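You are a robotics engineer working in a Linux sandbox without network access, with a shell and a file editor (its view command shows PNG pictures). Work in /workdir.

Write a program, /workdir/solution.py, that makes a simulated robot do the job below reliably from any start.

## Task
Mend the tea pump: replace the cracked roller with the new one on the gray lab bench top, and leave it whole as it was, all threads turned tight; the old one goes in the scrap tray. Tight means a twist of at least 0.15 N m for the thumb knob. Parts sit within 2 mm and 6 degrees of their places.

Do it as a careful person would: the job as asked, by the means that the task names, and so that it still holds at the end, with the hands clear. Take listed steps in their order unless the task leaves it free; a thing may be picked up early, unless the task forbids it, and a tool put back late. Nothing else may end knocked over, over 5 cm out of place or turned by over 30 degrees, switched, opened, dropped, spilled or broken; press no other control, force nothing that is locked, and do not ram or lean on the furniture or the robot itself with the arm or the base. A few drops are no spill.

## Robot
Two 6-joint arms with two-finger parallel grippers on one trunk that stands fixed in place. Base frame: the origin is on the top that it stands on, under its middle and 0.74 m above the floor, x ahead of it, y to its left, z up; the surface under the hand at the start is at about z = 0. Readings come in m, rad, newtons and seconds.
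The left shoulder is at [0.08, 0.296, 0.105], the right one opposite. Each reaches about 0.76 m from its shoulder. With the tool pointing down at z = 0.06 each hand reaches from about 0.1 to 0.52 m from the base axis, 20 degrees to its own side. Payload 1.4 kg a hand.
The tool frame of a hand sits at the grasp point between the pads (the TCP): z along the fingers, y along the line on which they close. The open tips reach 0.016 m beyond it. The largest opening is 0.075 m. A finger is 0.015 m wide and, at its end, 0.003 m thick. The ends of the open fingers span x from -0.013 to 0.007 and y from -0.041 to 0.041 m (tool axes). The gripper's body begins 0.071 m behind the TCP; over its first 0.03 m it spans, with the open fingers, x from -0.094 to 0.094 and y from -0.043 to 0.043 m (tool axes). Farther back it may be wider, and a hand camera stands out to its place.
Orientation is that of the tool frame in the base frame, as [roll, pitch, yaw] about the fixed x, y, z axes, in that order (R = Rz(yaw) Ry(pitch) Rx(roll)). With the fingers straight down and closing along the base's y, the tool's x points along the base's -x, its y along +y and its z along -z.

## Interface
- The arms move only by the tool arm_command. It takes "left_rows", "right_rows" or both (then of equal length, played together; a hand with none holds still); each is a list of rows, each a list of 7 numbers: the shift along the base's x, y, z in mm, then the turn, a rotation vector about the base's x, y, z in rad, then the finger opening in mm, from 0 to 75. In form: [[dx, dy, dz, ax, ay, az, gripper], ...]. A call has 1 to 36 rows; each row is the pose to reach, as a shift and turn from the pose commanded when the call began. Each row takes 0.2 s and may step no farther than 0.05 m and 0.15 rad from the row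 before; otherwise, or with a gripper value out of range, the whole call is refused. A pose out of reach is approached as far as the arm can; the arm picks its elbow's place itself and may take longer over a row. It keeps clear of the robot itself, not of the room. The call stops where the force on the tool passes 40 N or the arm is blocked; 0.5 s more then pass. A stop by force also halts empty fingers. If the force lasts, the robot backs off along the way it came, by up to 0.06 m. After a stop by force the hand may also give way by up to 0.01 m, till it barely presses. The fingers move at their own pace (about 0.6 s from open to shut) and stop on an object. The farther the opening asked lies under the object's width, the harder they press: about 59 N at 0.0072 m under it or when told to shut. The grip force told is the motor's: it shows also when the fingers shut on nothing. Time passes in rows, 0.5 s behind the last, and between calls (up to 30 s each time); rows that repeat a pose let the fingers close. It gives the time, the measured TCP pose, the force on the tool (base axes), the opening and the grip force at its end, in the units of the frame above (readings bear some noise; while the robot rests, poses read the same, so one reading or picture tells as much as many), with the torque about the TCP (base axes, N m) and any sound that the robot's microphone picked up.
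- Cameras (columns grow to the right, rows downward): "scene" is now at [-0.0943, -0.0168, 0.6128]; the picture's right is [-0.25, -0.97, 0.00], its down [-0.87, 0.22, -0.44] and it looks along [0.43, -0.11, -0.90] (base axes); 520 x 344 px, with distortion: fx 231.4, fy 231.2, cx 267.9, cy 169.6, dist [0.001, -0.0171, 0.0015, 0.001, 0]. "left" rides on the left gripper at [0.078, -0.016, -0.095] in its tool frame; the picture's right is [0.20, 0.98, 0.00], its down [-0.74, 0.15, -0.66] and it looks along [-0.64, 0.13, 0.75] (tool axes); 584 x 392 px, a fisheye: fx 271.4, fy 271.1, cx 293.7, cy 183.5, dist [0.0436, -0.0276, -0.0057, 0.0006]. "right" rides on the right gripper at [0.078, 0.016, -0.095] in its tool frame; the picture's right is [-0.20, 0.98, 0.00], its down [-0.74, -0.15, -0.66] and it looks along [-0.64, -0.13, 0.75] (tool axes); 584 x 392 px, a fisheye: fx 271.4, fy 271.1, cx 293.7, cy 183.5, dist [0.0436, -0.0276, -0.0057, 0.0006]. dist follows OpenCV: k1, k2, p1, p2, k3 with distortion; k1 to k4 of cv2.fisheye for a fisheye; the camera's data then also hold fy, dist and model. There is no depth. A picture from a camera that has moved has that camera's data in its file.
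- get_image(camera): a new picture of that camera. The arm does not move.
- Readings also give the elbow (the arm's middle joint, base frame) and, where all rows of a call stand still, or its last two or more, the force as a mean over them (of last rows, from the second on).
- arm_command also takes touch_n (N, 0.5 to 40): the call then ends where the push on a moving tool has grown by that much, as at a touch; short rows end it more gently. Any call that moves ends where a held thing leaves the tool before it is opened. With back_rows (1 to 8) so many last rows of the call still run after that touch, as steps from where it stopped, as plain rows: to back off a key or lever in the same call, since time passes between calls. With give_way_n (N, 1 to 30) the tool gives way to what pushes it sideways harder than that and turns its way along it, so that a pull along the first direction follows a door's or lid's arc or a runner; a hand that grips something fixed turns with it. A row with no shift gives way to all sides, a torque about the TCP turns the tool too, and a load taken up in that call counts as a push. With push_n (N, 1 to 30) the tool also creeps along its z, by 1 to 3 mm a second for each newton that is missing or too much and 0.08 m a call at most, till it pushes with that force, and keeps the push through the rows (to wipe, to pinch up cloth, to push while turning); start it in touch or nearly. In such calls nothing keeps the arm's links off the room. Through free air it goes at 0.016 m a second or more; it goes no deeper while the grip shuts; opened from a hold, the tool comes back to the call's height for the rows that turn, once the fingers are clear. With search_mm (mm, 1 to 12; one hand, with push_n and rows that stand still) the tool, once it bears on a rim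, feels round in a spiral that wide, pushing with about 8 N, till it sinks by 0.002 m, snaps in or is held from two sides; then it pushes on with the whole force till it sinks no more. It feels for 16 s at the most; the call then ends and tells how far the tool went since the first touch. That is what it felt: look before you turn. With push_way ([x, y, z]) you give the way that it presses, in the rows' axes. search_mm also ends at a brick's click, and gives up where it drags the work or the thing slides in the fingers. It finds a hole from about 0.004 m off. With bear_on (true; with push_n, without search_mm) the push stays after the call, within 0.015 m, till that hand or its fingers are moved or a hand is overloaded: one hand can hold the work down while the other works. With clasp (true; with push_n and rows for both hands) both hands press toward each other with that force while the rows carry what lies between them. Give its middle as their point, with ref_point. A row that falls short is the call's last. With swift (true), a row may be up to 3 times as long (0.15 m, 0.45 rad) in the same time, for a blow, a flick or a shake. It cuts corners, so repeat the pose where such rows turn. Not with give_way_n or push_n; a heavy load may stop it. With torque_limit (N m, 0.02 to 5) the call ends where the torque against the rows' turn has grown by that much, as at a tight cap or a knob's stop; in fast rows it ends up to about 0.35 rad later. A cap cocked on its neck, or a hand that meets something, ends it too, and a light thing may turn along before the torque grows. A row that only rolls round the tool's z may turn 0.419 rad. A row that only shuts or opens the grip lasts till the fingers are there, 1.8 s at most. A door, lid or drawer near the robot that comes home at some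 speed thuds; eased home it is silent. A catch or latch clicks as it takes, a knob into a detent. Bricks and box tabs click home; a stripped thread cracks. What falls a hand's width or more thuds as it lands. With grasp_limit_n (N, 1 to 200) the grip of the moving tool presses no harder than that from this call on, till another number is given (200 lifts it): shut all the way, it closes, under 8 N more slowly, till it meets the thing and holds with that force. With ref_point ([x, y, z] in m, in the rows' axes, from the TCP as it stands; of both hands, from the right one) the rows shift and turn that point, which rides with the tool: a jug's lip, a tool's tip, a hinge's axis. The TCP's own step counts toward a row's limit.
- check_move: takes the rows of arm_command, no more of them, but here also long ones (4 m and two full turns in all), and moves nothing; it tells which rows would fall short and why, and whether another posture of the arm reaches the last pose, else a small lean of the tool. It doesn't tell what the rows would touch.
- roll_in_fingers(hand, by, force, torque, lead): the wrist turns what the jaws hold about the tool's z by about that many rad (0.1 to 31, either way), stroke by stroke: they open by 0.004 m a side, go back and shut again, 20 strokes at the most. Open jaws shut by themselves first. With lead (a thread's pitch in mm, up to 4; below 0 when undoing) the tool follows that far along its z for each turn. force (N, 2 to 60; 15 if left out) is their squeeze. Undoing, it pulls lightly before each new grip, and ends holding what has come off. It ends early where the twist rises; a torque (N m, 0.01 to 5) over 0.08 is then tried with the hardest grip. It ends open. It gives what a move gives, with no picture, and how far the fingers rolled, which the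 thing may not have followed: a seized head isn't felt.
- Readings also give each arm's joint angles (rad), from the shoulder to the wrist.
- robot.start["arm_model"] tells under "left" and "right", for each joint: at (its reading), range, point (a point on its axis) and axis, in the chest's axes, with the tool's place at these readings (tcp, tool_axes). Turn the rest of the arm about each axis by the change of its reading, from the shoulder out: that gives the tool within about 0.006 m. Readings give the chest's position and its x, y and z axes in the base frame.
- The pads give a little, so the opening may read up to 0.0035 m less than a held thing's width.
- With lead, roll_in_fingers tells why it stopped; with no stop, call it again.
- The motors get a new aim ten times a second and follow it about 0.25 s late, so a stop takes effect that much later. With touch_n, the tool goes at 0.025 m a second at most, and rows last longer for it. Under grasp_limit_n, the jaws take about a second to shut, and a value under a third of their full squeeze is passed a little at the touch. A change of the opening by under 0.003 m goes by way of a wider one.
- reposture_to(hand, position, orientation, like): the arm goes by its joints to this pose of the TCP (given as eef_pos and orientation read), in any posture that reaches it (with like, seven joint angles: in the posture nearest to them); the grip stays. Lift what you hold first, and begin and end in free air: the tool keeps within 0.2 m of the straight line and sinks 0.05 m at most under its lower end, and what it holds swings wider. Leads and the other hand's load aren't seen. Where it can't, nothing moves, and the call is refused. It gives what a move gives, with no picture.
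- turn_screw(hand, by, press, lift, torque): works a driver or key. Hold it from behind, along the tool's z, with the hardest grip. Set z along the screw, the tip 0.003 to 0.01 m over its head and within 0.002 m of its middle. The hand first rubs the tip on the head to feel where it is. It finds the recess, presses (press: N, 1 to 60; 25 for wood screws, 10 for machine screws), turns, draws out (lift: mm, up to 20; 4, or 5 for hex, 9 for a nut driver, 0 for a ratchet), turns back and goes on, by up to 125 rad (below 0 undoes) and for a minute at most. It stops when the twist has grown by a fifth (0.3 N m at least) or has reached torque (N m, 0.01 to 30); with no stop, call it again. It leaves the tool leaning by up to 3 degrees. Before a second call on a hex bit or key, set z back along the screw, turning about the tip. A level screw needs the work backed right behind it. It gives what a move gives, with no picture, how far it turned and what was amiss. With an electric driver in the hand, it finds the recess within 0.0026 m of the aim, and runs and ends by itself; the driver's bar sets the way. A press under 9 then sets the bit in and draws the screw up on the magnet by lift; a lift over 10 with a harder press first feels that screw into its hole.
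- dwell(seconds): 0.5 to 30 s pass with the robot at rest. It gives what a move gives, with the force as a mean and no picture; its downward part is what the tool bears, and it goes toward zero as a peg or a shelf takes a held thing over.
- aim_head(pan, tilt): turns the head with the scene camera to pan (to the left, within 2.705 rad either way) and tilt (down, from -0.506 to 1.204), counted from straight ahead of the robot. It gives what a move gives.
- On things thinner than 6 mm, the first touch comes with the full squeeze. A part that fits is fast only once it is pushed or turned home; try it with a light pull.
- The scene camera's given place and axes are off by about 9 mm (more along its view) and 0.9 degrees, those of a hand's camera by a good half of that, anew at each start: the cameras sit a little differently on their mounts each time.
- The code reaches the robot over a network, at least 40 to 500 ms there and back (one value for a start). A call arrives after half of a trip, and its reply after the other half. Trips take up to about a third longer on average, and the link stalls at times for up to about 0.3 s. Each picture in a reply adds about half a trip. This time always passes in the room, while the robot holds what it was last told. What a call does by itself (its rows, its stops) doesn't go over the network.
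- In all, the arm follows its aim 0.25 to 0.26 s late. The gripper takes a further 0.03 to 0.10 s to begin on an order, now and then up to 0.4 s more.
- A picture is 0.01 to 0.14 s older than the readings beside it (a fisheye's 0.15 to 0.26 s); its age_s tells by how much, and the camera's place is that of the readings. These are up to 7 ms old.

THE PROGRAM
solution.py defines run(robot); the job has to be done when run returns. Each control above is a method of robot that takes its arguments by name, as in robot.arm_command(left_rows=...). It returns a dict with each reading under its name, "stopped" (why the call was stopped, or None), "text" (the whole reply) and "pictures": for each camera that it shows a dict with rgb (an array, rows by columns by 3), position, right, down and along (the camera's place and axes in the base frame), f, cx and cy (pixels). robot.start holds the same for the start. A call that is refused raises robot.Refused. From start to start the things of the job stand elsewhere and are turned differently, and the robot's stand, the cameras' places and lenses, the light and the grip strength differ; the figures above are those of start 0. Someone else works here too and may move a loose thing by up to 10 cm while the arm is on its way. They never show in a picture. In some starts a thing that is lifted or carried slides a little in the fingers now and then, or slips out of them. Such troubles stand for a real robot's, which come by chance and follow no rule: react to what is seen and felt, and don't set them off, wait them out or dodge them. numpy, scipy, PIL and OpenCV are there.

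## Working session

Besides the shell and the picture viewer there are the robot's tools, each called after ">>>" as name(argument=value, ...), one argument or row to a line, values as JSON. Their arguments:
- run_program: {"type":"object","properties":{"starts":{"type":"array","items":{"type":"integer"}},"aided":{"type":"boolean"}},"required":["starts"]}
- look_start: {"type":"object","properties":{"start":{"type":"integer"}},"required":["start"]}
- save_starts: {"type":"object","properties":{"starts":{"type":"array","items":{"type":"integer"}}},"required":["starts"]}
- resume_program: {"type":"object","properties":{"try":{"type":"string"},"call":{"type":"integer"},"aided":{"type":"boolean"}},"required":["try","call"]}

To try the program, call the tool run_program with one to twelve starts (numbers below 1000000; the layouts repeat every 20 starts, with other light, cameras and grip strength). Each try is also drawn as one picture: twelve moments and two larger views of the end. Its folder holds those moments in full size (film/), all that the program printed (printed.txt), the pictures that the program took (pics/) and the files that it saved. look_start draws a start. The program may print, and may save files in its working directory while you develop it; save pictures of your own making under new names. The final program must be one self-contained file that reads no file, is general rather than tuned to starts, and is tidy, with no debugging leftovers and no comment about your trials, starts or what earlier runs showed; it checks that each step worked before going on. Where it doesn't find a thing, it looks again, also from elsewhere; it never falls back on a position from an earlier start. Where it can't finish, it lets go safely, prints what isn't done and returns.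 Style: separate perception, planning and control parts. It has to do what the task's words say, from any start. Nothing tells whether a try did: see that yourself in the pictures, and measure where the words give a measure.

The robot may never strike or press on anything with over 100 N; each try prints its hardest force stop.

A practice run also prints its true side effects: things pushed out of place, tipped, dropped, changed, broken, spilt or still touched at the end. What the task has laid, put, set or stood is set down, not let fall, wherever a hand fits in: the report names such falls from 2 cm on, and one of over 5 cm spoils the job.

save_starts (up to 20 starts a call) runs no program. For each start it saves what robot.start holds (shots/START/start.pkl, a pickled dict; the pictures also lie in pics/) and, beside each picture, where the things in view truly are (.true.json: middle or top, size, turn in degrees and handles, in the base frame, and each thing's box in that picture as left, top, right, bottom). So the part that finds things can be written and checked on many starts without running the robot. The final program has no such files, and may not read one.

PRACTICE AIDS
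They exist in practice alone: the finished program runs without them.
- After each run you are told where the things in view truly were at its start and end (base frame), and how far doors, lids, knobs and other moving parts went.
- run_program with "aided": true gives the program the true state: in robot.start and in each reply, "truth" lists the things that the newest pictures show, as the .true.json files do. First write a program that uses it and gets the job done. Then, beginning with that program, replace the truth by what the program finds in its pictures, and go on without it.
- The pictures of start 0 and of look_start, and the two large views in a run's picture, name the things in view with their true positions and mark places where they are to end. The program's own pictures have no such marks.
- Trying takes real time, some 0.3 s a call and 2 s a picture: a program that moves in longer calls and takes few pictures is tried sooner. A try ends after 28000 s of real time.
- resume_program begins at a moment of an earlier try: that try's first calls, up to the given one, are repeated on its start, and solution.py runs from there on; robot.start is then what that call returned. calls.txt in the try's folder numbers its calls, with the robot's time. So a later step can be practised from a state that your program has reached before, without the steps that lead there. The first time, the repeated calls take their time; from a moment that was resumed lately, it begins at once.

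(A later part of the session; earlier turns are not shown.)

```bash
cd /workdir && cat src/50_planning.py src/60_hand.py
```

```text
# ======================================================================================
# Planning: which hand, how it is turned, and where parts are laid down
# ======================================================================================

YAW_STEP = 15 * DEG
YAWS = YAW_STEP * np.arange(24)
LEANS = DEG * np.array([0, 8, 16, 24])
STROKE = 120 * DEG
CLEAR_HEIGHT = 142.0  # whatever is above this passes over the pump


@dataclass
class Grasp:
    hand: object
    yaw: float  # of the tool, from the part's own x
    lean: float

    def tool(self, part):
        return pinching(apply(part.pose, part.pinch * UP), yaw_of(part.pose) + self.yaw, self.lean)

    def turned(self, angle):
        return replace(self, yaw=self.yaw + angle)


def fitting_poses(part, pose):
    """All poses in which a part looks the same as in this one."""
    return [pose @ upright(0, 0, 0, yaw) for yaw in YAWS[::max(1, round(part.period / YAW_STEP))]]


def lift_needed(part):
    """How far a part goes straight up before it may swing."""
    return part.tips[0] + 6 - part.pose[2, 3] if part.on_pump() else 35.0


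class Planner:
    def __init__(self, workplace, hands):
        self.workplace, self.hands = workplace, hands

    def strain(self, hand, tool, part, moved):
        """How awkward a tool pose at a part is; infinite where it is out of reach or in collision."""
        leeway = min(hand.model.leeway(tool), hand.model.leeway(raised(tool, lift_needed(part))))
        if leeway < -0.005:
            return np.inf
        skin = hand_skin(part.gape)
        points = apply(tool, skin)
        obstacles = [*self.workplace.bodies(moved), MAST.at(hand.model.trunk())]
        obstacles += [RESTING_HAND.at(other.rest_pose()) for other in self.hands if other is not hand]
        if self.workplace.in_tray(part.pose):
            obstacles.remove(self.workplace.tray)
        gaps = np.min([body.clearance(points) for body in obstacles], axis=0) - 0.1 * (TIP_REACH - skin[:, 2]).clip(0, 90)
        if gaps.min() < 0.3:
            return np.inf
        buried = self.workplace.look_up(self.workplace.clutter, points) + 25 - np.maximum(points[:, 2], 25)
        twist = wrap(yaw_of(tool) + np.pi - hand.model.bearing(tool[:3, 3]))
        return (2 * ramp(leeway, 0.1, 0) + 5 * ramp(gaps, 10, 0).mean() + 0.04 * buried.clip(0, 150).max()
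                + 0.15 * twist ** 2)

    def _strains(self, hand, lean, part, moved):
        """The strain of gripping a part at each yaw; on a thread, the worst over a whole stroke."""
        across = np.abs(np.cos(YAWS)) < 0.01 if isinstance(part.solids[0], Box) else np.ones(len(YAWS), bool)
        strains = np.array([self.strain(hand, Grasp(hand, yaw, lean).tool(part), part, moved) if allowed else np.inf
                            for yaw, allowed in zip(YAWS, across)])
        if part.threaded and part.on_pump():
            strains = ndimage.maximum_filter1d(strains, round(STROKE / YAW_STEP) + 1, mode="wrap")
        return strains

    def grasp(self, part, goal=None):
        """The easiest grasp of a part with which it can also be put at the goal, or None."""
        best, least = None, np.inf
        for lean, hand in itertools.product(LEANS, self.hands):
            cost = 6 * lean + 0.3 * hand.resting
            if cost >= least:
                continue
            costs = cost + self._strains(hand, lean, part, part)
            if goal is not None and costs.min() < least:
                there = self._strains(hand, lean, part.at(goal), part)
                costs += there.reshape(len(fitting_poses(part, goal)), -1).min(0).take(range(len(YAWS)), mode="wrap")
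            if costs.min() < least:
                best, least = Grasp(hand, YAWS[costs.argmin()], lean), costs.min()
        DEV.say('plan', part.name, best and (best.hand.side, round(best.yaw / DEG), round(best.lean / DEG)), least)  #DEV
        return best

    def stroke(self, knob, grasp):
        """The grasp, turned to the middle of the easiest stroke at the knob's seat."""
        return replace(grasp, yaw=YAWS[self._strains(grasp.hand, grasp.lean, knob.at(knob.seat), knob).argmin()])

    def release(self, hand, options):
        """Of (cost, pose) options for the part in a hand, the easiest pose, or None."""
        best, least = None, np.inf
        for cost, pose in options:
            if cost >= least:
                break
            cost += self.strain(hand, pose @ inverse(hand.hold), hand.load.at(pose), hand.load)
            if cost < least:
                best, least = pose, cost
        DEV.say('release', None if best is None else DEV.tw(np.eye(4), best), least)  #DEV
        return best

    def parking(self, hand):
        """A pose on the bare bench for the part in a hand, with room for the fingers all round."""
        part, room = hand.load, self.workplace.room(hand.load)
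        spots = self.workplace.cells[::4, ::4].reshape(-1, 3)
        reach = np.linalg.norm(spots[:, :2] - hand.model.foot()[:2], axis=1)
        handy = (np.abs(reach - 310) < 130) & (apply(inverse(hand.model.trunk()), spots)[:, 0] > 90)
        spots, reach = spots[handy], reach[handy]
        footprint = level_grid((0, 0), 90, 7.0).reshape(-1, 3)
        footprint = footprint[part.solids[0].beside(footprint) < 12]
        options = []
        for yaw in YAWS[::2]:
            spare = self.workplace.look_up(room, spots[:, None] + apply(upright(0, 0, 0, yaw), footprint)).min(1)
            costs = np.linalg.norm(spots, axis=1) / 60 + 1.5 * ramp(spare, 30, 8) + 2 * ramp(np.abs(reach - 300), 50, 140)
            options += [(cost, upright(*spot, yaw)) for cost, spot in zip(costs[spare > 8], spots[spare > 8])]
        return self.release(hand, sorted(options, key=lambda option: option[0])[:400])


# ======================================================================================
# Control: one hand
# ======================================================================================

MAX_ROWS = 36
SHUT, WIDE_OPEN = 0.0, 75.0
FIRM_GRIP = 45.0
MAST_BERTH = 160.0  # this far from the mast, a hand may turn freely
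FRESH_HOLD = spread(1.2, 0.4, 0.7, 0.5 * DEG, DEG, 1.5 * DEG)
SLID_HOLD = spread(4.0, 0.5, 3.0, 0.7 * DEG, 7 * DEG, 4 * DEG)


class Mishap(Exception):
    """Something went otherwise than planned; another attempt may mend it."""


class Link:
    """The robot and its newest readings."""

    def __init__(self, robot):
        self.robot, self.readings = robot, dict(robot.start)

    def call(self, control, **arguments):
        try:
            reply = getattr(self.robot, control)(**arguments)
        except self.robot.Refused as refusal:
            raise Mishap(f"{control} was refused: {refusal}") from refusal
        self.readings.update(reply)
        return reply

    def view(self, camera):
        return View(self.call("get_image", camera=camera)["pictures"][camera])


def between(start, goal, step, turn_step=0.11):
    """Poses along the straight way to the goal, the start left out."""
    shift, turn = goal[:3, 3] - start[:3, 3], turn_vector(start[:3, :3].T @ goal[:3, :3])
    count = int(max(1, np.ceil(np.linalg.norm(shift) / step), np.ceil(np.linalg.norm(turn) / turn_step)))
    return [shifted(start @ make_pose(turn=share * turn), share * shift) for share in np.linspace(0, 1, count + 1)[1:]]


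class Hand:
    """Moves one hand in true world poses, and keeps track of its calibration and of what it holds."""

    def __init__(self, link, side, workplace, base):
        self.link, self.side, self.workplace = link, side, workplace
        start = link.robot.start
        self.model = ArmModel(start["arm_model"][side], np.array(start["chest position"]) * 1000, base)
        self.aim = self.reading = self._told_pose()
        self.mount = self.given_mount = inverse(self.reading) @ View(start["pictures"][side]).pose
        self.correction = np.eye(4)
        self.grip, self.resting = self.opening(), False
        self.load = self.hold = self.expected_hold = None

    def value(self, name):
        return np.array(self.link.readings[f"{self.side}_{name}"], float)

    def _told_pose(self):
        return make_pose(self.value("eef_pos") * 1000, Rotation.from_euler("xyz", self.value("orientation")).as_rotvec())

    def opening(self):
        return min(1000 * float(self.value("gripper_width")), WIDE_OPEN)

    def _joints(self, reading):
        return self.model.joints_of_reading(reading, self.value("joint angles")[JOINTS])

    def pose(self):
        """Where the tool truly is."""
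        return self.model.true_pose(self._joints(self.reading)) @ self.correction

    def aimed_pose(self):
        return self.model.true_pose(self._joints(self.aim)) @ self.correction

    def rest_pose(self):
        return self.model.base @ tool_down((*(self.model.points[0, :2] + (190, 0)), 185), 0.0)

    # Looking

    def calibrate_camera(self):
        """Finds how the camera sits on the hand from the outline of the open fingers."""
        view = self.link.view(self.side)
        view.pose = self.given_mount
        fit = fit_outline(view, Body(finger_outline(self.opening()), np.eye(4)), spread(5, 4, 6, *[0.35 * DEG] * 3),
                          reaches=(40, 20, 12, 6, 4, 4))
        DEV.say('fingers', self.side, fit.support, DEV.tw(np.eye(4), fit.pose))  #DEV
        if fit.support > 0.7:
            self.mount = inverse(fit.pose) @ self.given_mount
        return fit.support > 0.7

    def look(self, pressing=False):
        """Takes a picture, places it in the world by the pump, and checks how the load sits."""
        view = self.link.view(self.side)
        self.reading = view.pose @ inverse(self.given_mount)
        joints = self._joints(self.reading)
        tool = self.model.true_pose(joints)
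        view.pose = tool @ self.mount
        view.hide_hand(tool, self.opening())
        load = [self.load.at(tool @ self.hold)] if self.load else []
        fit = sight_pump(view.without(load, 5), self.model.uncertainty(joints, 2.0 if pressing else 1.0),
                         self.workplace.bodies(PUMP, self.load))
        self.anchored = fit.matched >= 60 and fit.support > 0.65
        if self.anchored:
            tool = inverse(fit.pose) @ tool
            view.pose = tool @ self.mount
            if not pressing:
                self.model.learn(joints, tool, 4 * fit.covariance)
        self.correction = inverse(self.model.true_pose(joints)) @ tool
        DEV.say('look', self.side, fit.matched, fit.traced, 'innov', DEV.tw(fit.pose @ tool, tool), 'at', tool[:3, 3])  #DEV
        if self.load:
            self._check_hold(view, tool)
        return view

    def _check_hold(self, view, tool):
        expected, others = self.load.at(tool @ self.expected_hold), self.workplace.bodies(self.load)
        from_pinch = make_pose(-PINCH) @ self.expected_hold
        fit = fit_outline(view, expected, carried(FRESH_HOLD, from_pinch), others, (9, 4, 3), tool @ self.hold)
        if fit.support < 0.75:
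            wider = fit_outline(view, expected, carried(SLID_HOLD, from_pinch), others, (24, 10, 4, 3))
            DEV.say('   wider', fit.support, wider.support, DEV.tw(expected.pose, wider.pose))  #DEV
            if wider.matched > max(15, fit.matched) and wider.support > max(0.6, fit.support + 0.12):
                fit, self.expected_hold = wider, inverse(tool) @ wider.pose
        if fit.matched >= 12 and fit.support > 0.5:
            self.hold = inverse(tool) @ fit.pose
        self.load.pose = tool @ self.hold
        DEV.say('   hold', fit.matched, fit.traced, DEV.tw(self.expected_hold, self.hold), DEV.tw(np.eye(4), self.load.pose), DEV.true(self.load))  #DEV

    # Moving

    def _send(self, rows, **options):
        self.grip = rows[-1][6]
        rows = [[float(value) for value in row] for row in rows]
        reply = self.link.call("arm_command", **{f"{self.side}_rows": rows}, **options)
        stopped = reply["stopped"] or ("out of reach" if "out of reach" in reply["text"] else None)
        self.reading = self._told_pose()
        if stopped:
            self.aim = self.reading
        if self.load:
            part = self.load
            part.pose = self.pose() @ self.hold
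            if not self.grips(part):
                self.load = None
                raise Mishap(f"the {part.name} left the fingers")
        return stopped

    def play(self, poses, grips=None, touching=False, **options):
        """Runs the tool through true poses, one a row. Tells why the call was stopped, if it was.

        In free air the rows count from the reading, which makes up for sag and friction. In touch
        they count from the last aim, so that no push builds up.
        """
        grips = [self.grip] * len(poses) if grips is None else grips
        aims = [self.model.read_pose(self.model.solve(pose @ inverse(self.correction))) for pose in poses]
        origin, self.resting = self.aim if touching else self.reading, False
        turn_step = 0.44 if options.get("swift") else 0.148
        steps = [(aim, grip) for start, end, grip in zip([origin] + aims, aims, grips)
                 for aim in between(start, end, 48, turn_step)]
        for first in range(0, len(steps), MAX_ROWS):
            batch = steps[first:first + MAX_ROWS]
            rows = [[*(aim[:3, 3] - origin[:3, 3]), *turn_vector(aim[:3, :3] @ origin[:3, :3].T), grip] for aim, grip in batch]
            self.aim = origin = batch[-1][0]
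            stopped = self._send(rows, **options)
            if stopped:
                return stopped
        return None

    def move(self, *goals, step=30.0, grip=None, touching=False):
        """Moves in straight lines through the goals, by at most step mm a row, and comes to rest."""
        poses = [self.aimed_pose() if touching else self.pose()]
        for goal in goals:
            poses += [] if np.allclose(poses[-1], goal) else between(poses[-1], goal, step)
        poses = poses[1:] + poses[-1:] * 3
        stopped = self.play(poses, None if grip is None else [grip] * len(poses), touching)
        if stopped:
            raise Mishap(f"the {self.side} hand was stopped: {stopped}")

    def settle(self, goal, tolerance):
        """Nudges the tool till it is over the goal."""
        for _ in range(4):
            miss = apply(self.pose(), PINCH) - apply(goal, PINCH)
            if np.linalg.norm(miss * (1, 1, 0.6)) < tolerance:
                break
            self.move(goal)
        DEV.say('settled', apply(self.pose(), PINCH) - apply(goal, PINCH))  #DEV

    def over(self, tool):
        """The pose above a tool pose in which the hand and its load pass over the pump."""
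        lowest = apply(tool @ self.hold, self.load.solids[0].corners()) if self.load else apply(tool, [TIP_REACH * UP])
        return raised(tool, max(0.0, CLEAR_HEIGHT - lowest[:, 2].min()))

    def travel(self, goal, grip=None):
        """Goes up, across and down to a pose, turning the way that the wrist allows."""
        start, end = self.over(self.pose()), self.over(goal)
        twists = [wrap(yaw_of(pose) + np.pi - self.model.bearing(pose[:3, 3])) for pose in (start, end)]
        turn = twists[1] - twists[0] + wrap(self.model.bearing(end[:3, 3]) - self.model.bearing(start[:3, 3]))
        middle = upright(*(start[:3, 3] + end[:3, 3]) / 2, turn / 2) @ shifted(start, -start[:3, 3])
        self.move(start, *map(self._clear_of_mast, (start, middle, end)), end, goal, grip=grip)

    def _clear_of_mast(self, tool):
        offset = (tool[:3, 3] - self.model.trunk()[:3, 3]) * (1, 1, 0)
        return shifted(tool, unit(offset) * max(0.0, MAST_BERTH - np.linalg.norm(offset)))

    def rest(self):
        if not self.resting:
            self.travel(self.rest_pose())
            self.resting = True

    # Gripping

    def set_grip(self, opening, **options):
        self._send([[0] * 6 + [opening]] * 2, **options)

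    def grips(self, part):
        return -4.5 < self.opening() - part.width < 2

    def take_hold(self, part, grasp):
        """Shuts the fingers on a part. They centre it and square it up."""
        self.set_grip(SHUT, grasp_limit_n=FIRM_GRIP)
        if not self.grips(part):
            raise Mishap(f"the fingers shut to {self.opening():.1f} mm instead of on the {part.name}")
        offset = twist_between(self.pose(), grasp.tool(part))[:3] * (1, 0, 1)
        self.hold = self.expected_hold = shifted(inverse(grasp.tool(part)) @ part.pose, offset)
        self.load = part
        DEV.say('took', part.name, self.opening(), offset)  #DEV

    def let_go(self):
        """Takes the push off, opens and draws the fingers up clear of the part."""
        part = self.load
        self.move(self.pose(), touching=True)
        self.load = None
        self.set_grip(part.gape)
        self.move(raised(self.pose(), part.height + 14), step=8)
```

```bash
cd /workdir && cat src/70_job.py; cat dev/driver_full.py dev/devtools.py dev/build.sh
```

```text
# ======================================================================================
# Control: the skills
# ======================================================================================

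ATTEMPTS = 5
LIGHT_GRIP = 18.0
TIGHT_TWIST = 0.27
BRISK_TURN, SLOW_TURN = 0.36, 0.08  # rad a row
PULL = 7.0  # mm that the aim goes up to try whether a knob is free
LEAD = THREAD_PITCH * STROKE / (2 * np.pi)
THREAD_STROKES = round(THREAD_LENGTH / LEAD)


class Mechanic:
    """Finds, takes, lays down, fits and screws the parts, and checks each of these."""

    def __init__(self, robot):
        self.link, self.workplace = Link(robot), Workplace()
        self.hands = []
        self.planner = Planner(self.workplace, self.hands)
        self.scene_base = None

    # Getting ready

    def survey(self):
        """Finds the pump, calibrates both hands on it and maps the bench."""
        self.scene_base = self._locate_base()
        self.hands[:] = [Hand(self.link, side, self.workplace, self.scene_base) for side in ("left", "right")]
        views = [self.scene_view()]
        for hand in self.hands:
            hand.move(hand.rest_pose(), grip=WIDE_OPEN)
            hand.resting = True
        for hand in self.hands:
            self._calibrate(hand)
            views.append(self.scene_view())
            hand.rest()
        views.append(self.scene_view())
        for body in (self.workplace.tray, self.workplace.new_roller):
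            body.pose = next(iter(self._glimpses(views[-1], body)), None)
        for view in views:
            self.workplace.map_bench(view)

    def _locate_base(self):
        for pan, tilt in ((None, None), (0.0, 1.05), (0.4, 0.95), (-0.4, 0.95)):
            if pan is not None:
                self.link.call("aim_head", pan=pan, tilt=tilt)
            base = find_pump(self.link.view("scene"), self.workplace.bodies())
            if base is not None:
                return base
        raise Mishap("the pump is not in sight")

    def _calibrate(self, hand):
        for yaw in (0.9, -0.9, 0.0):
            if hand.calibrate_camera():
                break
            hand.move(hand.rest_pose() @ upright(0, 0, 0, yaw))
        else:
            raise Mishap(f"the {hand.side} camera does not show the fingers")
        sightings = 0
        for twist, height in ((0.0, 195), (-0.9, 175), (0.9, 165), (0.4, 190), (-0.4, 190)):
            hand.travel(self.vantage(hand, PUMP.pose, twist, height))
            hand.look()
            sightings += hand.anchored
            if sightings == 3:
                return
        raise Mishap(f"the {hand.side} camera does not show the pump")

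    def scene_view(self):
        return self.link.view("scene").moved(self.scene_base)

    def use(self, hand):
        """Gets the other hand out of this one's way."""
        for other in self.hands:
            if other is not hand:
                other.rest()
        return hand

    def nearest_hand(self, pose):
        return self.use(min(self.hands, key=lambda hand: apart(pose, make_pose(hand.model.foot())) + 60 * hand.resting))

    # Finding

    @staticmethod
    def vantage(hand, pose, twist=0.0, height=170.0):
        """A pose high up from which a hand's camera overlooks a place."""
        foot, bearing = hand.model.foot(), hand.model.bearing(pose[:3, 3])
        reach = np.clip(apart(pose, make_pose(foot)), 190, 350)
        return tool_down((*(foot + reach * heading(bearing))[:2], height), bearing + twist)

    def _glimpses(self, view, body):
        return likely_poses(view.without(self.workplace.bodies(body), 0), body, (0, 0, 0), 420, 3)

    def spot(self, hand, body, radius):
        """Looks for a thing on the bench round its last place. Tells how far from that it is."""
        view, others = hand.look(), self.workplace.bodies(body, hand.load)
        view = view.without([hand.load] if hand.load else [])
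        last = upright(*body.pose[:2, 3], 0, yaw_of(body.pose))
        pose = confirm(view, body.at(last), others)
        if pose is None:
            pose = find(view, body, last[:3, 3], radius, others)
        if pose is None:
            raise Mishap(f"the {body.name} is not where it was")
        body.pose = upright(*pose[:3, 3], yaw_of(last) + (wrap(yaw_of(pose) - yaw_of(last), body.period) if body.period else 0))
        return apart(last, body.pose) + 50 * abs(wrap(yaw_of(body.pose) - yaw_of(last)))

    def cracked_roller(self):
        """The roller on the pump that is brown."""
        hand, rollers = self.nearest_hand(PUMP.pose), self.workplace.rollers
        for twist in (0.0, 0.8, -0.8):
            hand.travel(self.vantage(hand, PUMP.pose, twist, 160), WIDE_OPEN)
            view = hand.look()
            shares = [brownness(view, roller, self.workplace.bodies(roller)) for roller in rollers]
            DEV.say('brown', shares)  #DEV
            brown = [roller for roller, share in zip(rollers, shares) if share is not None and share > 0.5]
            if len(brown) == 1:
                brown[0].solids, brown[0].name = CRACKED.solids, CRACKED.name
                return brown[0]
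        raise Mishap("no roller looks cracked")

    # Taking and laying down

    def reach_round(self, part, goal=None):
        """Brings open fingers round a part. Gives the grasp."""
        for _ in range(ATTEMPTS):
            grasp = self.planner.grasp(part, goal)
            if grasp is None:
                raise Mishap(f"no hand gets at the {part.name}")
            hand = self.use(grasp.hand)
            above = part.height - part.pinch + 10
            if part.on_pump():
                hand.travel(raised(grasp.tool(part), max(above, BRIDGE_SEAT + 8 - part.pose[2, 3])), part.gape)
                hand.look()
            else:
                hand.travel(raised(grasp.tool(part), 60), part.gape)
                if self.spot(hand, part, 130) > 15:
                    continue
            hand.move(raised(grasp.tool(part), above), step=12)
            if part.on_pump():
                hand.look()
            elif self.spot(hand, part, 130) > 15:
                continue
            hand.settle(raised(grasp.tool(part), above), 2.0)
            hand.move(grasp.tool(part), step=4)
            if not part.on_pump() and self.spot(hand, part, 130) > 4:
                continue
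            hand.settle(grasp.tool(part), 0.9)
            return grasp
        raise Mishap(f"the {part.name} keeps moving")

    def take(self, part, goal=None):
        """Takes a part off the pump or the bench. Gives the grasp."""
        grasp = self.reach_round(part, goal)
        hand = grasp.hand
        if part.threaded and part.on_pump():
            grasp = self.unscrew(part, grasp)
        hand.take_hold(part, grasp)
        hand.move(raised(part.pose @ inverse(hand.hold), lift_needed(part)), step=5, touching=True)
        hand.look()
        return grasp

    def set_down(self, hand, pose):
        """Lowers the part in a hand till the surface bears it, and lets go."""
        part = hand.load
        hand.move(raised(pose, 8) @ inverse(hand.hold), step=10)
        hand.look()
        for depth in (3.0, 6.0, 9.0):
            hand.move(raised(pose, -depth) @ inverse(hand.hold), step=2.5, touching=depth > 3)
            DEV.say('down', depth, part.pose[:3, 3], hand.value('contact_force'))  #DEV
            if part.pose[2, 3] > pose[2, 3] - depth + 2:
                break
        if part.pose[2, 3] > pose[2, 3] + 6:
            raise Mishap(f"something is in the way under the {part.name}")
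        hand.let_go()
        part.pose = upright(*part.pose[:2, 3], pose[2, 3], yaw_of(part.pose))
        seen = confirm(hand.look(), part, self.workplace.bodies(part, self.workplace.tray))
        if seen is None:
            raise Mishap(f"the {part.name} does not stand where it was set down")
        part.pose = seen

    def park(self, hand):
        pose = self.planner.parking(hand)
        if pose is None:
            raise Mishap(f"there is no room for the {hand.load.name}")
        hand.travel(raised(pose, 50) @ inverse(hand.hold))
        hand.look()
        self.set_down(hand, pose)

    def remove(self, part):
        self.park(self.take(part).hand)

    def scrap(self, part):
        tray = self.workplace.tray
        hand = self.take(part, upright(*tray.pose[:2, 3], TRAY_FLOOR)).hand
        for _ in range(ATTEMPTS):
            pose = self.bring(hand, upright(*tray.pose[:2, 3], TRAY_FLOOR), 50)
            if self.spot(hand, tray, 130) < 10:
                break
        self.set_down(hand, upright(*tray.pose[:2, 3], TRAY_FLOOR, yaw_of(pose)))

    def bring(self, hand, goal, height):
        """Carries the part in a hand to some height over a goal. Gives the pose in which it will go there."""
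        pose = self.planner.release(hand, [(0.0, pose) for pose in fitting_poses(hand.load, goal)])
        if pose is None:
            raise Mishap(f"the {hand.load.name} cannot be brought to its place as it is held")
        hand.travel(raised(pose, height) @ inverse(hand.hold))
        return pose

    # Fitting

    def fit(self, part):
        grasp = self.take(part, part.seat)
        hand, height = grasp.hand, max(part.tips[0], SHAFT_TIP) + 10 - part.seat[2, 3]
        if part.threaded:
            grasp = self.planner.stroke(part, grasp)
            seat = part.seat @ upright(0, 0, 0, yaw_of(grasp.turned(STROKE / 2).tool(part.at(part.seat)) @ hand.hold))
            hand.travel(raised(seat, height) @ inverse(hand.hold))
        else:
            seat = self.bring(hand, part.seat, height)
        hand.look()
        for tip in part.tips:
            self.thread_over(hand, raised(seat, tip - seat[2, 3]))
        if part.threaded:
            self.screw_down(part, grasp)
        else:
            self.press_home(hand, seat)
        hand.let_go()
        self.check_seated(hand, part, seat)

    def thread_over(self, hand, on_tip):
        """Gets the part in a hand over a tip: by sight, and by feeling round where it stops on it."""
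        part = hand.load
        for _ in range(ATTEMPTS):
            hand.move(raised(on_tip, 3) @ inverse(hand.hold), step=4)
            hand.look()
            hand.settle(raised(on_tip, 2.5) @ inverse(hand.hold), 0.5)
            pressed = raised(on_tip, -5) @ inverse(hand.hold)
            hand.move(pressed, step=1.5)
            DEV.say('thread', DEV.tw(on_tip, part.pose), part.pose[:3, 3], hand.value('contact_force'))  #DEV
            if part.pose[2, 3] < on_tip[2, 3] - 2.5:
                return
            hand.look(pressing=True)
            spiral = [shifted(pressed, (1 + angle / 6) * heading(angle)) for angle in np.arange(30) * 30 * DEG]
            hand.move(*spiral, pressed, step=5, touching=True)
            DEV.say('spiral', DEV.tw(on_tip, part.pose), part.pose[:3, 3], hand.value('contact_force'))  #DEV
            if part.pose[2, 3] < on_tip[2, 3] - 2.5:
                return
            hand.move(raised(on_tip, 6) @ inverse(hand.hold), step=4, touching=True)
        raise Mishap(f"the {part.name} does not go on")

    def press_home(self, hand, seat):
        part = hand.load
        for depth in (5.0, 9.0, 13.0):
            hand.move(raised(seat, -depth) @ inverse(hand.hold), step=2.5, touching=True)
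            DEV.say('press', depth, DEV.tw(seat, part.pose), hand.value('contact_force'))  #DEV
            if "snap" in self.link.readings["text"] if part.snaps else part.pose[2, 3] < seat[2, 3] + 0.5:
                return

    def check_seated(self, hand, part, seat):
        part.pose = seat
        seen = confirm(hand.look(), part, self.workplace.bodies(part), spread(0.4, 0.4, 2, DEG, DEG, 2 * DEG))
        if seen is None or abs(seen[2, 3] - seat[2, 3]) > 1.2:
            raise Mishap(f"the {part.name} does not sit in its place")

    # Threads

    @staticmethod
    def stroke(knob, grasp, start, way, press, pace):
        """Poses and grips that open at an angle from the grasp, swing back, shut and turn a knob; way 1 undoes it."""
        def arc(first, last, rise, step):
            shares = np.linspace(0, 1, int(abs(last - first) / step) + 2)
            return [raised(grasp.turned(first + share * (last - first)).tool(knob), share * rise) for share in shares]

        back, forth = arc(start, -way * STROKE / 2, 0, BRISK_TURN), arc(-way * STROKE / 2, way * STROKE / 2, way * LEAD, pace)
        forth[1:] = [raised(pose, -press) for pose in forth[1:]]
        knob.pose = raised(knob.seat, np.clip(knob.pose[2, 3] - KNOB_SEAT + way * LEAD, 0, THREAD_LENGTH))
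        return [(pose, knob.gape) for pose in back], [(pose, SHUT) for pose in forth]

    def spin(self, knob, grasp, start, way, press, force):
        """Gives a knob two brisk strokes and then a light pull. Tells how far it followed the pull."""
        hand, rows = grasp.hand, []
        for angle in (start, way * STROKE / 2):
            back, forth = self.stroke(knob, grasp, angle, way, press, BRISK_TURN)
            rows += [(back[0][0], SHUT if rows else hand.grip)] + (back if angle != -way * STROKE / 2 else []) + forth
        level = grasp.turned(way * STROKE / 2).tool(knob)
        stopped = hand.play(*zip(*rows, *[(raised(level, PULL), SHUT)] * 2), touching=True, swift=True, grasp_limit_n=force)
        DEV.say('spin', self.link.readings['time_s'], hand.opening(), DEV.tw(level, hand.pose()), hand.value('contact_force'))  #DEV
        if stopped or not hand.grips(knob):
            raise Mishap("the fingers missed the thumb knob")
        return hand.pose()[2, 3] - level[2, 3]

    def unscrew(self, knob, grasp):
        """Turns a knob till it follows a light pull. Gives the grasp in which it is then held."""
        for count in range(THREAD_STROKES):
            lifted = self.spin(knob, grasp, STROKE / 2 if count else 0.0, 1, 0.0, FIRM_GRIP)
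            if lifted > 0.6 * PULL:
                knob.pose = raised(knob.pose, lifted)
                return grasp.turned(STROKE / 2)
        raise Mishap("the thumb knob does not come off")

    def screw_down(self, knob, grasp):
        """Starts a knob on its thread and runs it down with a grip that slips before the thread is strained."""
        hand, caught = grasp.hand, 0
        hand.load, knob.pose = None, raised(knob.seat, THREAD_LENGTH)
        for count in range(THREAD_STROKES):
            if self.spin(knob, grasp, -STROKE / 2 if count else STROKE / 2, -1, 0.0 if caught else 3.0, LIGHT_GRIP) < 0.5 * PULL:
                caught += 2
            elif count > 2:
                raise Mishap("the thumb knob does not catch on its thread")
            if caught >= THREAD_STROKES - 1:
                break
        self.tighten(knob, grasp)
        hand.load = knob

    def tighten(self, knob, grasp):
        """Turns a knob firmly till it twice withstands the wanted twist."""
        hand, angle, resisted = grasp.hand, -STROKE / 2, 0
        for _ in range(THREAD_STROKES):
            back, forth = self.stroke(knob, grasp, angle, -1, 0.0, SLOW_TURN)
            hand.play(*zip((back[0][0], hand.grip), *back, back[-1]), touching=True, swift=True)
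            hand.play(*zip(back[-1], forth[0], forth[0]), grasp_limit_n=FIRM_GRIP)
            if not hand.grips(knob):
                raise Mishap("the fingers missed the thumb knob")
            stopped = hand.play(*zip(*forth), touching=True, torque_limit=TIGHT_TWIST)
            angle = wrap(yaw_of(hand.pose()) - yaw_of(grasp.tool(knob)))
            DEV.say('tighten', angle / DEG, DEV.tw(grasp.turned(angle).tool(knob), hand.pose()))  #DEV
            resisted = resisted + 1 if stopped and "torque" in stopped else 0
            if resisted >= 2 and angle > STROKE / 2 - 25 * DEG:
                return
        raise Mishap("the thumb knob does not get tight")
import sys; sys.path.insert(0,'/workdir/dev')
from lib import *
from devtools import save_state, load_state
import time
def run(robot):
    robot=DEV.wrap(robot); m=Mechanic(robot); w=m.workplace
    def step(name,f,*a):
        t=time.process_time(); DEV.say('=====',name,m.link.readings['time_s']); r=f(*a); save_state(m,name); DEV.say('cpu',time.process_time()-t); return r
    try:
        step('survey',m.survey)
        for i,p in enumerate([*w.knobs,w.bridge,w.collar,w.disc]): step(f'remove{i}',m.remove,p)
        c=step('cracked',m.cracked_roller); w.new_roller.seat=c.seat
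        step('scrap',m.scrap,c)
        for i,p in enumerate([w.new_roller,w.disc,w.collar,w.bridge,*w.knobs]): step(f'fit{i}',m.fit,p)
    except Mishap as e:
        print('MISHAP',e); save_state(m,'end')
import numpy as np, cv2, os, pickle, sys
from scipy.spatial.transform import Rotation
np.set_printoptions(suppress=True,linewidth=170,precision=2)
class Dev:
    def __init__(s): s.calls=0; s.pics=0; s.on=False; s.log=[]; s.n=0; s.quiet=False; s.t=0
    def tw(s,a,b):
        d=np.linalg.inv(a)@b; return np.r_[d[:3,3],np.degrees(Rotation.from_matrix(d[:3,:3]).as_rotvec())].round(2)
    def say(s,*a):
        if not s.quiet: print(f'[{s.calls}]',*[round(float(x),2) if isinstance(x,(float,np.floating)) else x for x in a],file=open('log.txt','a') if s.on else None)
    def fit(s,view,body,res):
        if not hasattr(view,'fits'): view.fits=[]; view.call=s.calls
        view.fits.append((res.debug[0].pixels,res.debug[1]))
        if s.on:
            os.makedirs('ov',exist_ok=True); cv2.imwrite(f'ov/{view.call:04d}.jpg',s.draw(view)[...,::-1],[1,92])
    def draw(s,view,crop=None,z=2):
        crop=crop or (0,0,view.rgb.shape[1],view.rgb.shape[0])
        im=cv2.resize(view.rgb[crop[1]:crop[3],crop[0]:crop[2]].astype(np.uint8),None,fx=z,fy=z,interpolation=cv2.INTER_CUBIC)
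        for px,ws in getattr(view,'fits',[]):
            for u,w in zip(px,ws):
                p=((u+0.5-crop[:2])*z-0.5); cv2.circle(im,(int(round(p[0])),int(round(p[1]))),1,(0,255,0) if w>0.15 else (255,0,255),-1)
        return im
    def true(s,body):
        if not hasattr(s,'truth') or not hasattr(s,'P'): return ''
        n={'new roller':'roller','bridge':'bearing bridge'}.get(body.name,body.name)
        c=[((np.array(t['centre'])*1000-s.P).round(0),t['yaw'],t['tilt']) for t in s.truth if t['name']==n and 'centre' in t]
        if not c: return 'unseen'
        c=min(c,key=lambda e:np.linalg.norm(e[0]-body.pose[:3,3])); return f'TRUE {c[0]} {c[1]} {c[2]}'
    def keep(s,name,obj):
        if s.on: os.makedirs('st',exist_ok=True); pickle.dump(obj,open(f'st/{s.calls:04d}_{name}.pkl','wb'))
    def wrap(s,robot):
        s.on=True; s.calls=0; s.log=[]
        for t in robot.start.get('truth') or []:
            if t['name']=='bearing bridge' and not hasattr(s,'P'): s.P=np.array(t['centre'])*[1000,1000,0]
        class W:
            start=robot.start; Refused=robot.Refused
            def __getattr__(self,n):
                if n.startswith('__'): raise AttributeError(n)
                def f(**k):
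                    r=getattr(robot,n)(**k); s.calls+=1
                    os.makedirs('raw',exist_ok=True)
                    if r.get('pictures'): pickle.dump(r,open(f'raw/{s.calls:04d}.pkl','wb'))
                    else:
                        with open('raw/moves.pkl','ab') as o: pickle.dump((s.calls,n,k,r),o)
                    if r.get('truth'): s.truth=r['truth']
                    extra=[l for l in r['text'].split('\n') if not l.startswith(('time_s','left_','right_','chest','head pan','taken','left joints','right joints'))]
                    if extra: s.say('   TEXT',n,' | '.join(extra))
                    return r
                return f
        return W()
DEV=Dev()
def tile(ims,out,cols=2):
    while len(ims)%cols: ims=ims+[ims[0]*0]
    cv2.imwrite(out,np.vstack([np.hstack(ims[i:i+cols]) for i in range(0,len(ims),cols)])[...,::-1])
def save_state(m,name):
    r=m.link.robot; m.link.robot=None; rd=m.link.readings; m.link.readings={k:v for k,v in rd.items() if k!='pictures'}
    DEV.keep(name,(m,getattr(DEV,'P',None))); m.link.robot=r; m.link.readings=rd
def load_state(path,robot):
    m,P=pickle.load(open(path,'rb')); m.link.robot=robot
    if P is not None: DEV.P=P
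    return m
#!/bin/bash
# dev library = all sources with the DEV lines
cd /workdir; (echo "from devtools import DEV, save_state"; cat src/*.py) > dev/lib.py
```

View /workdir/v/a.png

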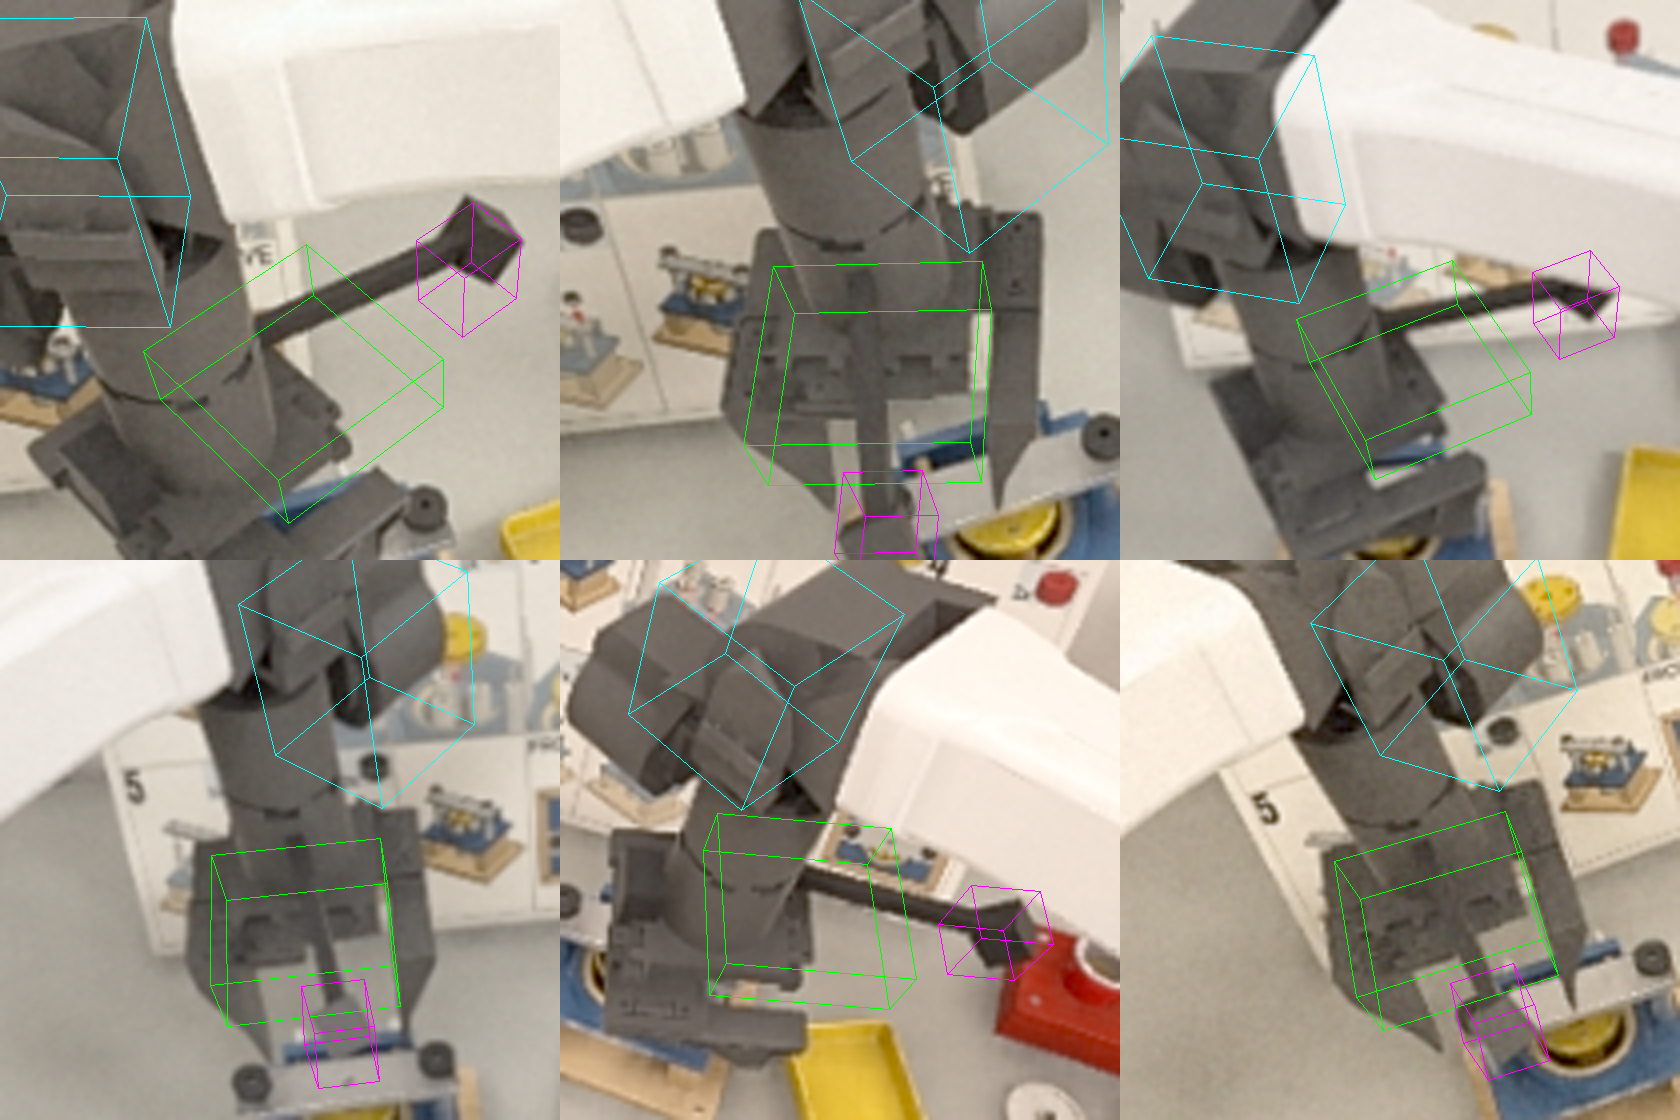

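```bash
cd /workdir && cat dev/t1.py dev/rl.py dev/fake.py dev/truth.py dev/moved.py dev/mont.py dev/ed.py; ls runs; ls runs/012* -d; du -sh runs
```

```text
from rl import *
import itertools,glob
ims=[]
for run,call,side in (('012_start12',21,1),('012_start12',12,0),('012_start5',21,1),('012_start5',12,0),('012_start13',21,1),('012_start8',12,0)):
    m,P=pickle.load(open(glob.glob(f'../runs/{run}/st/*survey.pkl')[0],'rb'))
    v=load(run,call).moved(m.scene_base); M=moves(run); r=M[max(c for c in M if c<call)][2]; h=m.hands[side]
    j=np.array(r[h.side+'_joint angles'])[JOINTS]; tool=h.model.true_pose(j)
    wrist=tool@upright(0,0,0,-j[5]*np.sign((h.model.chain(j)[2][5]*h.model.chain(j)[0][:3,2]).sum()))
    if not ims: print(apply(inverse(h.model.chain(j*[1,1,1,1,1,0])[0]),h.model.chain(j)[1]).round())
    c=v.project(apply(tool,(0,0,-140))).round().astype(int); H=70; z=4
    pad=cv2.copyMakeBorder(v.rgb,200,200,200,200,cv2.BORDER_CONSTANT)
    im=cv2.resize((255*(pad[c[1]-H+200:c[1]+H+200,c[0]-H+200:c[0]+H+200]/255)**0.6).astype(np.uint8),None,fx=z,fy=z,interpolation=cv2.INTER_CUBIC)
    def box(T,lo,hi,col):
        C=np.array(list(itertools.product(*zip(lo,hi)))); U=((v.project(apply(T,C))+0.5-(c-H))*z).astype(int)
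        for a in range(8):
            for b in (1,2,4):
                if not a&b: cv2.line(im,tuple(map(int,U[a])),tuple(map(int,U[a|b])),col,1)
    box(tool,(-43,-43,-100),(43,43,-70),(0,255,0))
    s=1 if side else -1
    box(tool,(66,16*s-14,-118),(98,16*s+14,-85),(255,0,255))
    box(wrist,(-105,-32,-220),(-35,32,-150),(0,255,255))
    ims.append(im)
tile(ims,'../v/a.png',3)
from lib import *
from devtools import tile
import pickle
def load(run,call,pose=None):
    r=pickle.load(open(f'/workdir/runs/{run}/raw/{call:04d}.pkl','rb'))
    v=View(list(r['pictures'].values())[0]); v.truth=r.get('truth')
    if pose is not None: v.pose=pose
    return v
def zoom(v,centre,half=32,z=6,marks=(),gamma=0.7):
    c=v.project(np.array(centre,float)).round().astype(int)
    pad=cv2.copyMakeBorder(v.rgb,200,200,200,200,cv2.BORDER_CONSTANT)
    im=pad[c[1]-half+200:c[1]+half+200,c[0]-half+200:c[0]+half+200]
    im=cv2.resize((255*(im/255)**gamma).astype(np.uint8),None,fx=z,fy=z,interpolation=cv2.INTER_CUBIC)
    for pts,col in marks:
        for u in v.project(np.array(pts,float)):
            p=((u+0.5-(c-half))*z-0.5).round().astype(int); cv2.circle(im,tuple(map(int,p)),1,col,-1)
    return im
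def ring(c,r,z,n=16): a=np.linspace(0,2*np.pi,n,endpoint=False); return np.c_[c[0]+r*np.cos(a),c[1]+r*np.sin(a),np.full(n,z)]
def moves(run):
    out={}
    with open(f'/workdir/runs/{run}/raw/moves.pkl','rb') as f:
        while True:
            try: c,n,k,r=pickle.load(f); out[c]=(n,k,r)
            except EOFError: return out
def rd(r,side): return make_pose(np.array(r[side+'_eef_pos'])*1000,Rotation.from_euler('xyz',r[side+'_orientation']).as_rotvec())
"""Offline dry run of the planner on the saved starts."""
from lib import *
from truth import *
import time,sys
class R:
    Refused=Exception
for n in map(int,sys.argv[1:]):
    r=R(); r.start=start(n); m=Mechanic(r); w=m.workplace; DEV.quiet=True
    v=View(r.start['pictures']['scene']); b=find_pump(v,w.bodies()); v=v.moved(b)
    m.hands[:]=[Hand(m.link,s,w,b) for s in('left','right')]
    for body in (w.tray,w.new_roller): body.pose=m._glimpses(v,body)[0]
    w.map_bench(v); t=time.time(); out=[]
    def go(p,goal):
        g=m.planner.grasp(p,goal)
        if g is None: out.append(p.name+' NONE'); return
        h=g.hand
        for o in m.hands: o.resting=o is not h
        h.load=p; h.hold=inverse(g.tool(p))@p.pose
        q=m.planner.parking(h) if goal is None else m.planner.release(h,[(0,x) for x in fitting_poses(p,goal)])
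        out.append(f"{p.name.split()[-1][:3]}:{h.side[0]}{round(wrap(g.yaw+yaw_of(p.pose))/DEG)}/{round(g.lean/DEG)}"+(' NOREL' if q is None else f"({q[0,3]:.0f},{q[1,3]:.0f})" if goal is None else ''))
        if q is not None: p.pose=q
        h.load=None
    for p in [*w.knobs,w.bridge,w.collar,w.disc]: go(p,None)
    go(w.rollers[0],upright(*w.tray.pose[:2,3],4)); w.new_roller.seat=w.rollers[0].seat
    for p in [w.new_roller,w.disc,w.collar,w.bridge,*w.knobs]: go(p,p.seat)
    print(n,round(time.time()-t),' '.join(out),flush=True)
import pickle,json,numpy as np
def things(n):
    T={}
    for c in ('scene','left','right'):
        for t in json.load(open(f'/workdir/shots/{n}/pics/000_{c}.true.json'))['things']:
            t=dict(t); t.setdefault('centre',t.get('top')); T.setdefault(t['name'],t)
    return T
def start(n): return pickle.load(open(f'/workdir/shots/{n}/start.pkl','rb'))
"""Lists when things moved on the bench according to the truth in an aided run."""
import pickle,glob,sys,numpy as np
for d in sys.argv[1:]:
    last={}
    for f in sorted(glob.glob(f'{d}/raw/0*.pkl')):
        r=pickle.load(open(f,'rb')); c=int(f[-8:-4])
        for t in r.get('truth') or []:
            if 'centre' not in t: continue
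            p=np.array(t['centre'])*1000; n=t['name']
            if n=='leaflet' and p[1]<-400 or n in('sample cup','cup lid','thumb knob','reusable straw') or (n!='leaflet' and p[2]>17): continue
            if n in last and np.linalg.norm(p-last[n][1])>6 and abs(p[2]-last[n][1][2])<1.1 and np.linalg.norm(p-last[n][1])<200: print(d.split('/')[-1],n,last[n][0],last[n][1].round(),last[n][2],'->',c,p.round(),t['yaw'])
            last[n]=(c,p,t['yaw'])
import sys
from PIL import Image, ImageDraw
def mont(files,out,cols=3,scale=1.0,crop=None):
    ims=[]
    for f in files:
        im=Image.open(f).convert('RGB')
        if crop: im=im.crop(crop)
        im=im.resize((int(im.width*scale),int(im.height*scale)),Image.LANCZOS)
        ImageDraw.Draw(im).text((4,4),f.split('/')[-1],fill=(255,0,255)); ims.append(im)
    w=max(i.width for i in ims);h=max(i.height for i in ims)
    W=Image.new('RGB',(w*cols,h*((len(ims)+cols-1)//cols)))
    for k,i in enumerate(ims): W.paste(i,((k%cols)*w,(k//cols)*h))
    W.save(out)
if __name__=='__main__':
    a=sys.argv[1:]; crop=None
    if a[0].count(',')==3: crop=tuple(map(int,a.pop(0).split(',')))
    mont(a[3:],a[0],int(a[1]),float(a[2]),crop)
def sub(f,a,b):
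    import glob
    f=glob.glob(f'/workdir/src/{f}*')[0]
    s=open(f).read(); assert s.count(a)==1,(f,a,s.count(a)); open(f,'w').write(s.replace(a,b))
002_start1
003_start0
004_start8
005_start0
006_start0
007_start0
008_start0
009_start0
010_start1
010_start2
010_start3
011_start4
011_start5
012_start10
012_start11
012_start12
012_start13
012_start14
012_start15
012_start4
012_start5
012_start6
012_start7
012_start8
012_start9
runs/012_start10
runs/012_start11
runs/012_start12
runs/012_start13
runs/012_start14
runs/012_start15
runs/012_start4
runs/012_start5
runs/012_start6
runs/012_start7
runs/012_start8
runs/012_start9
1.6G	runs
```

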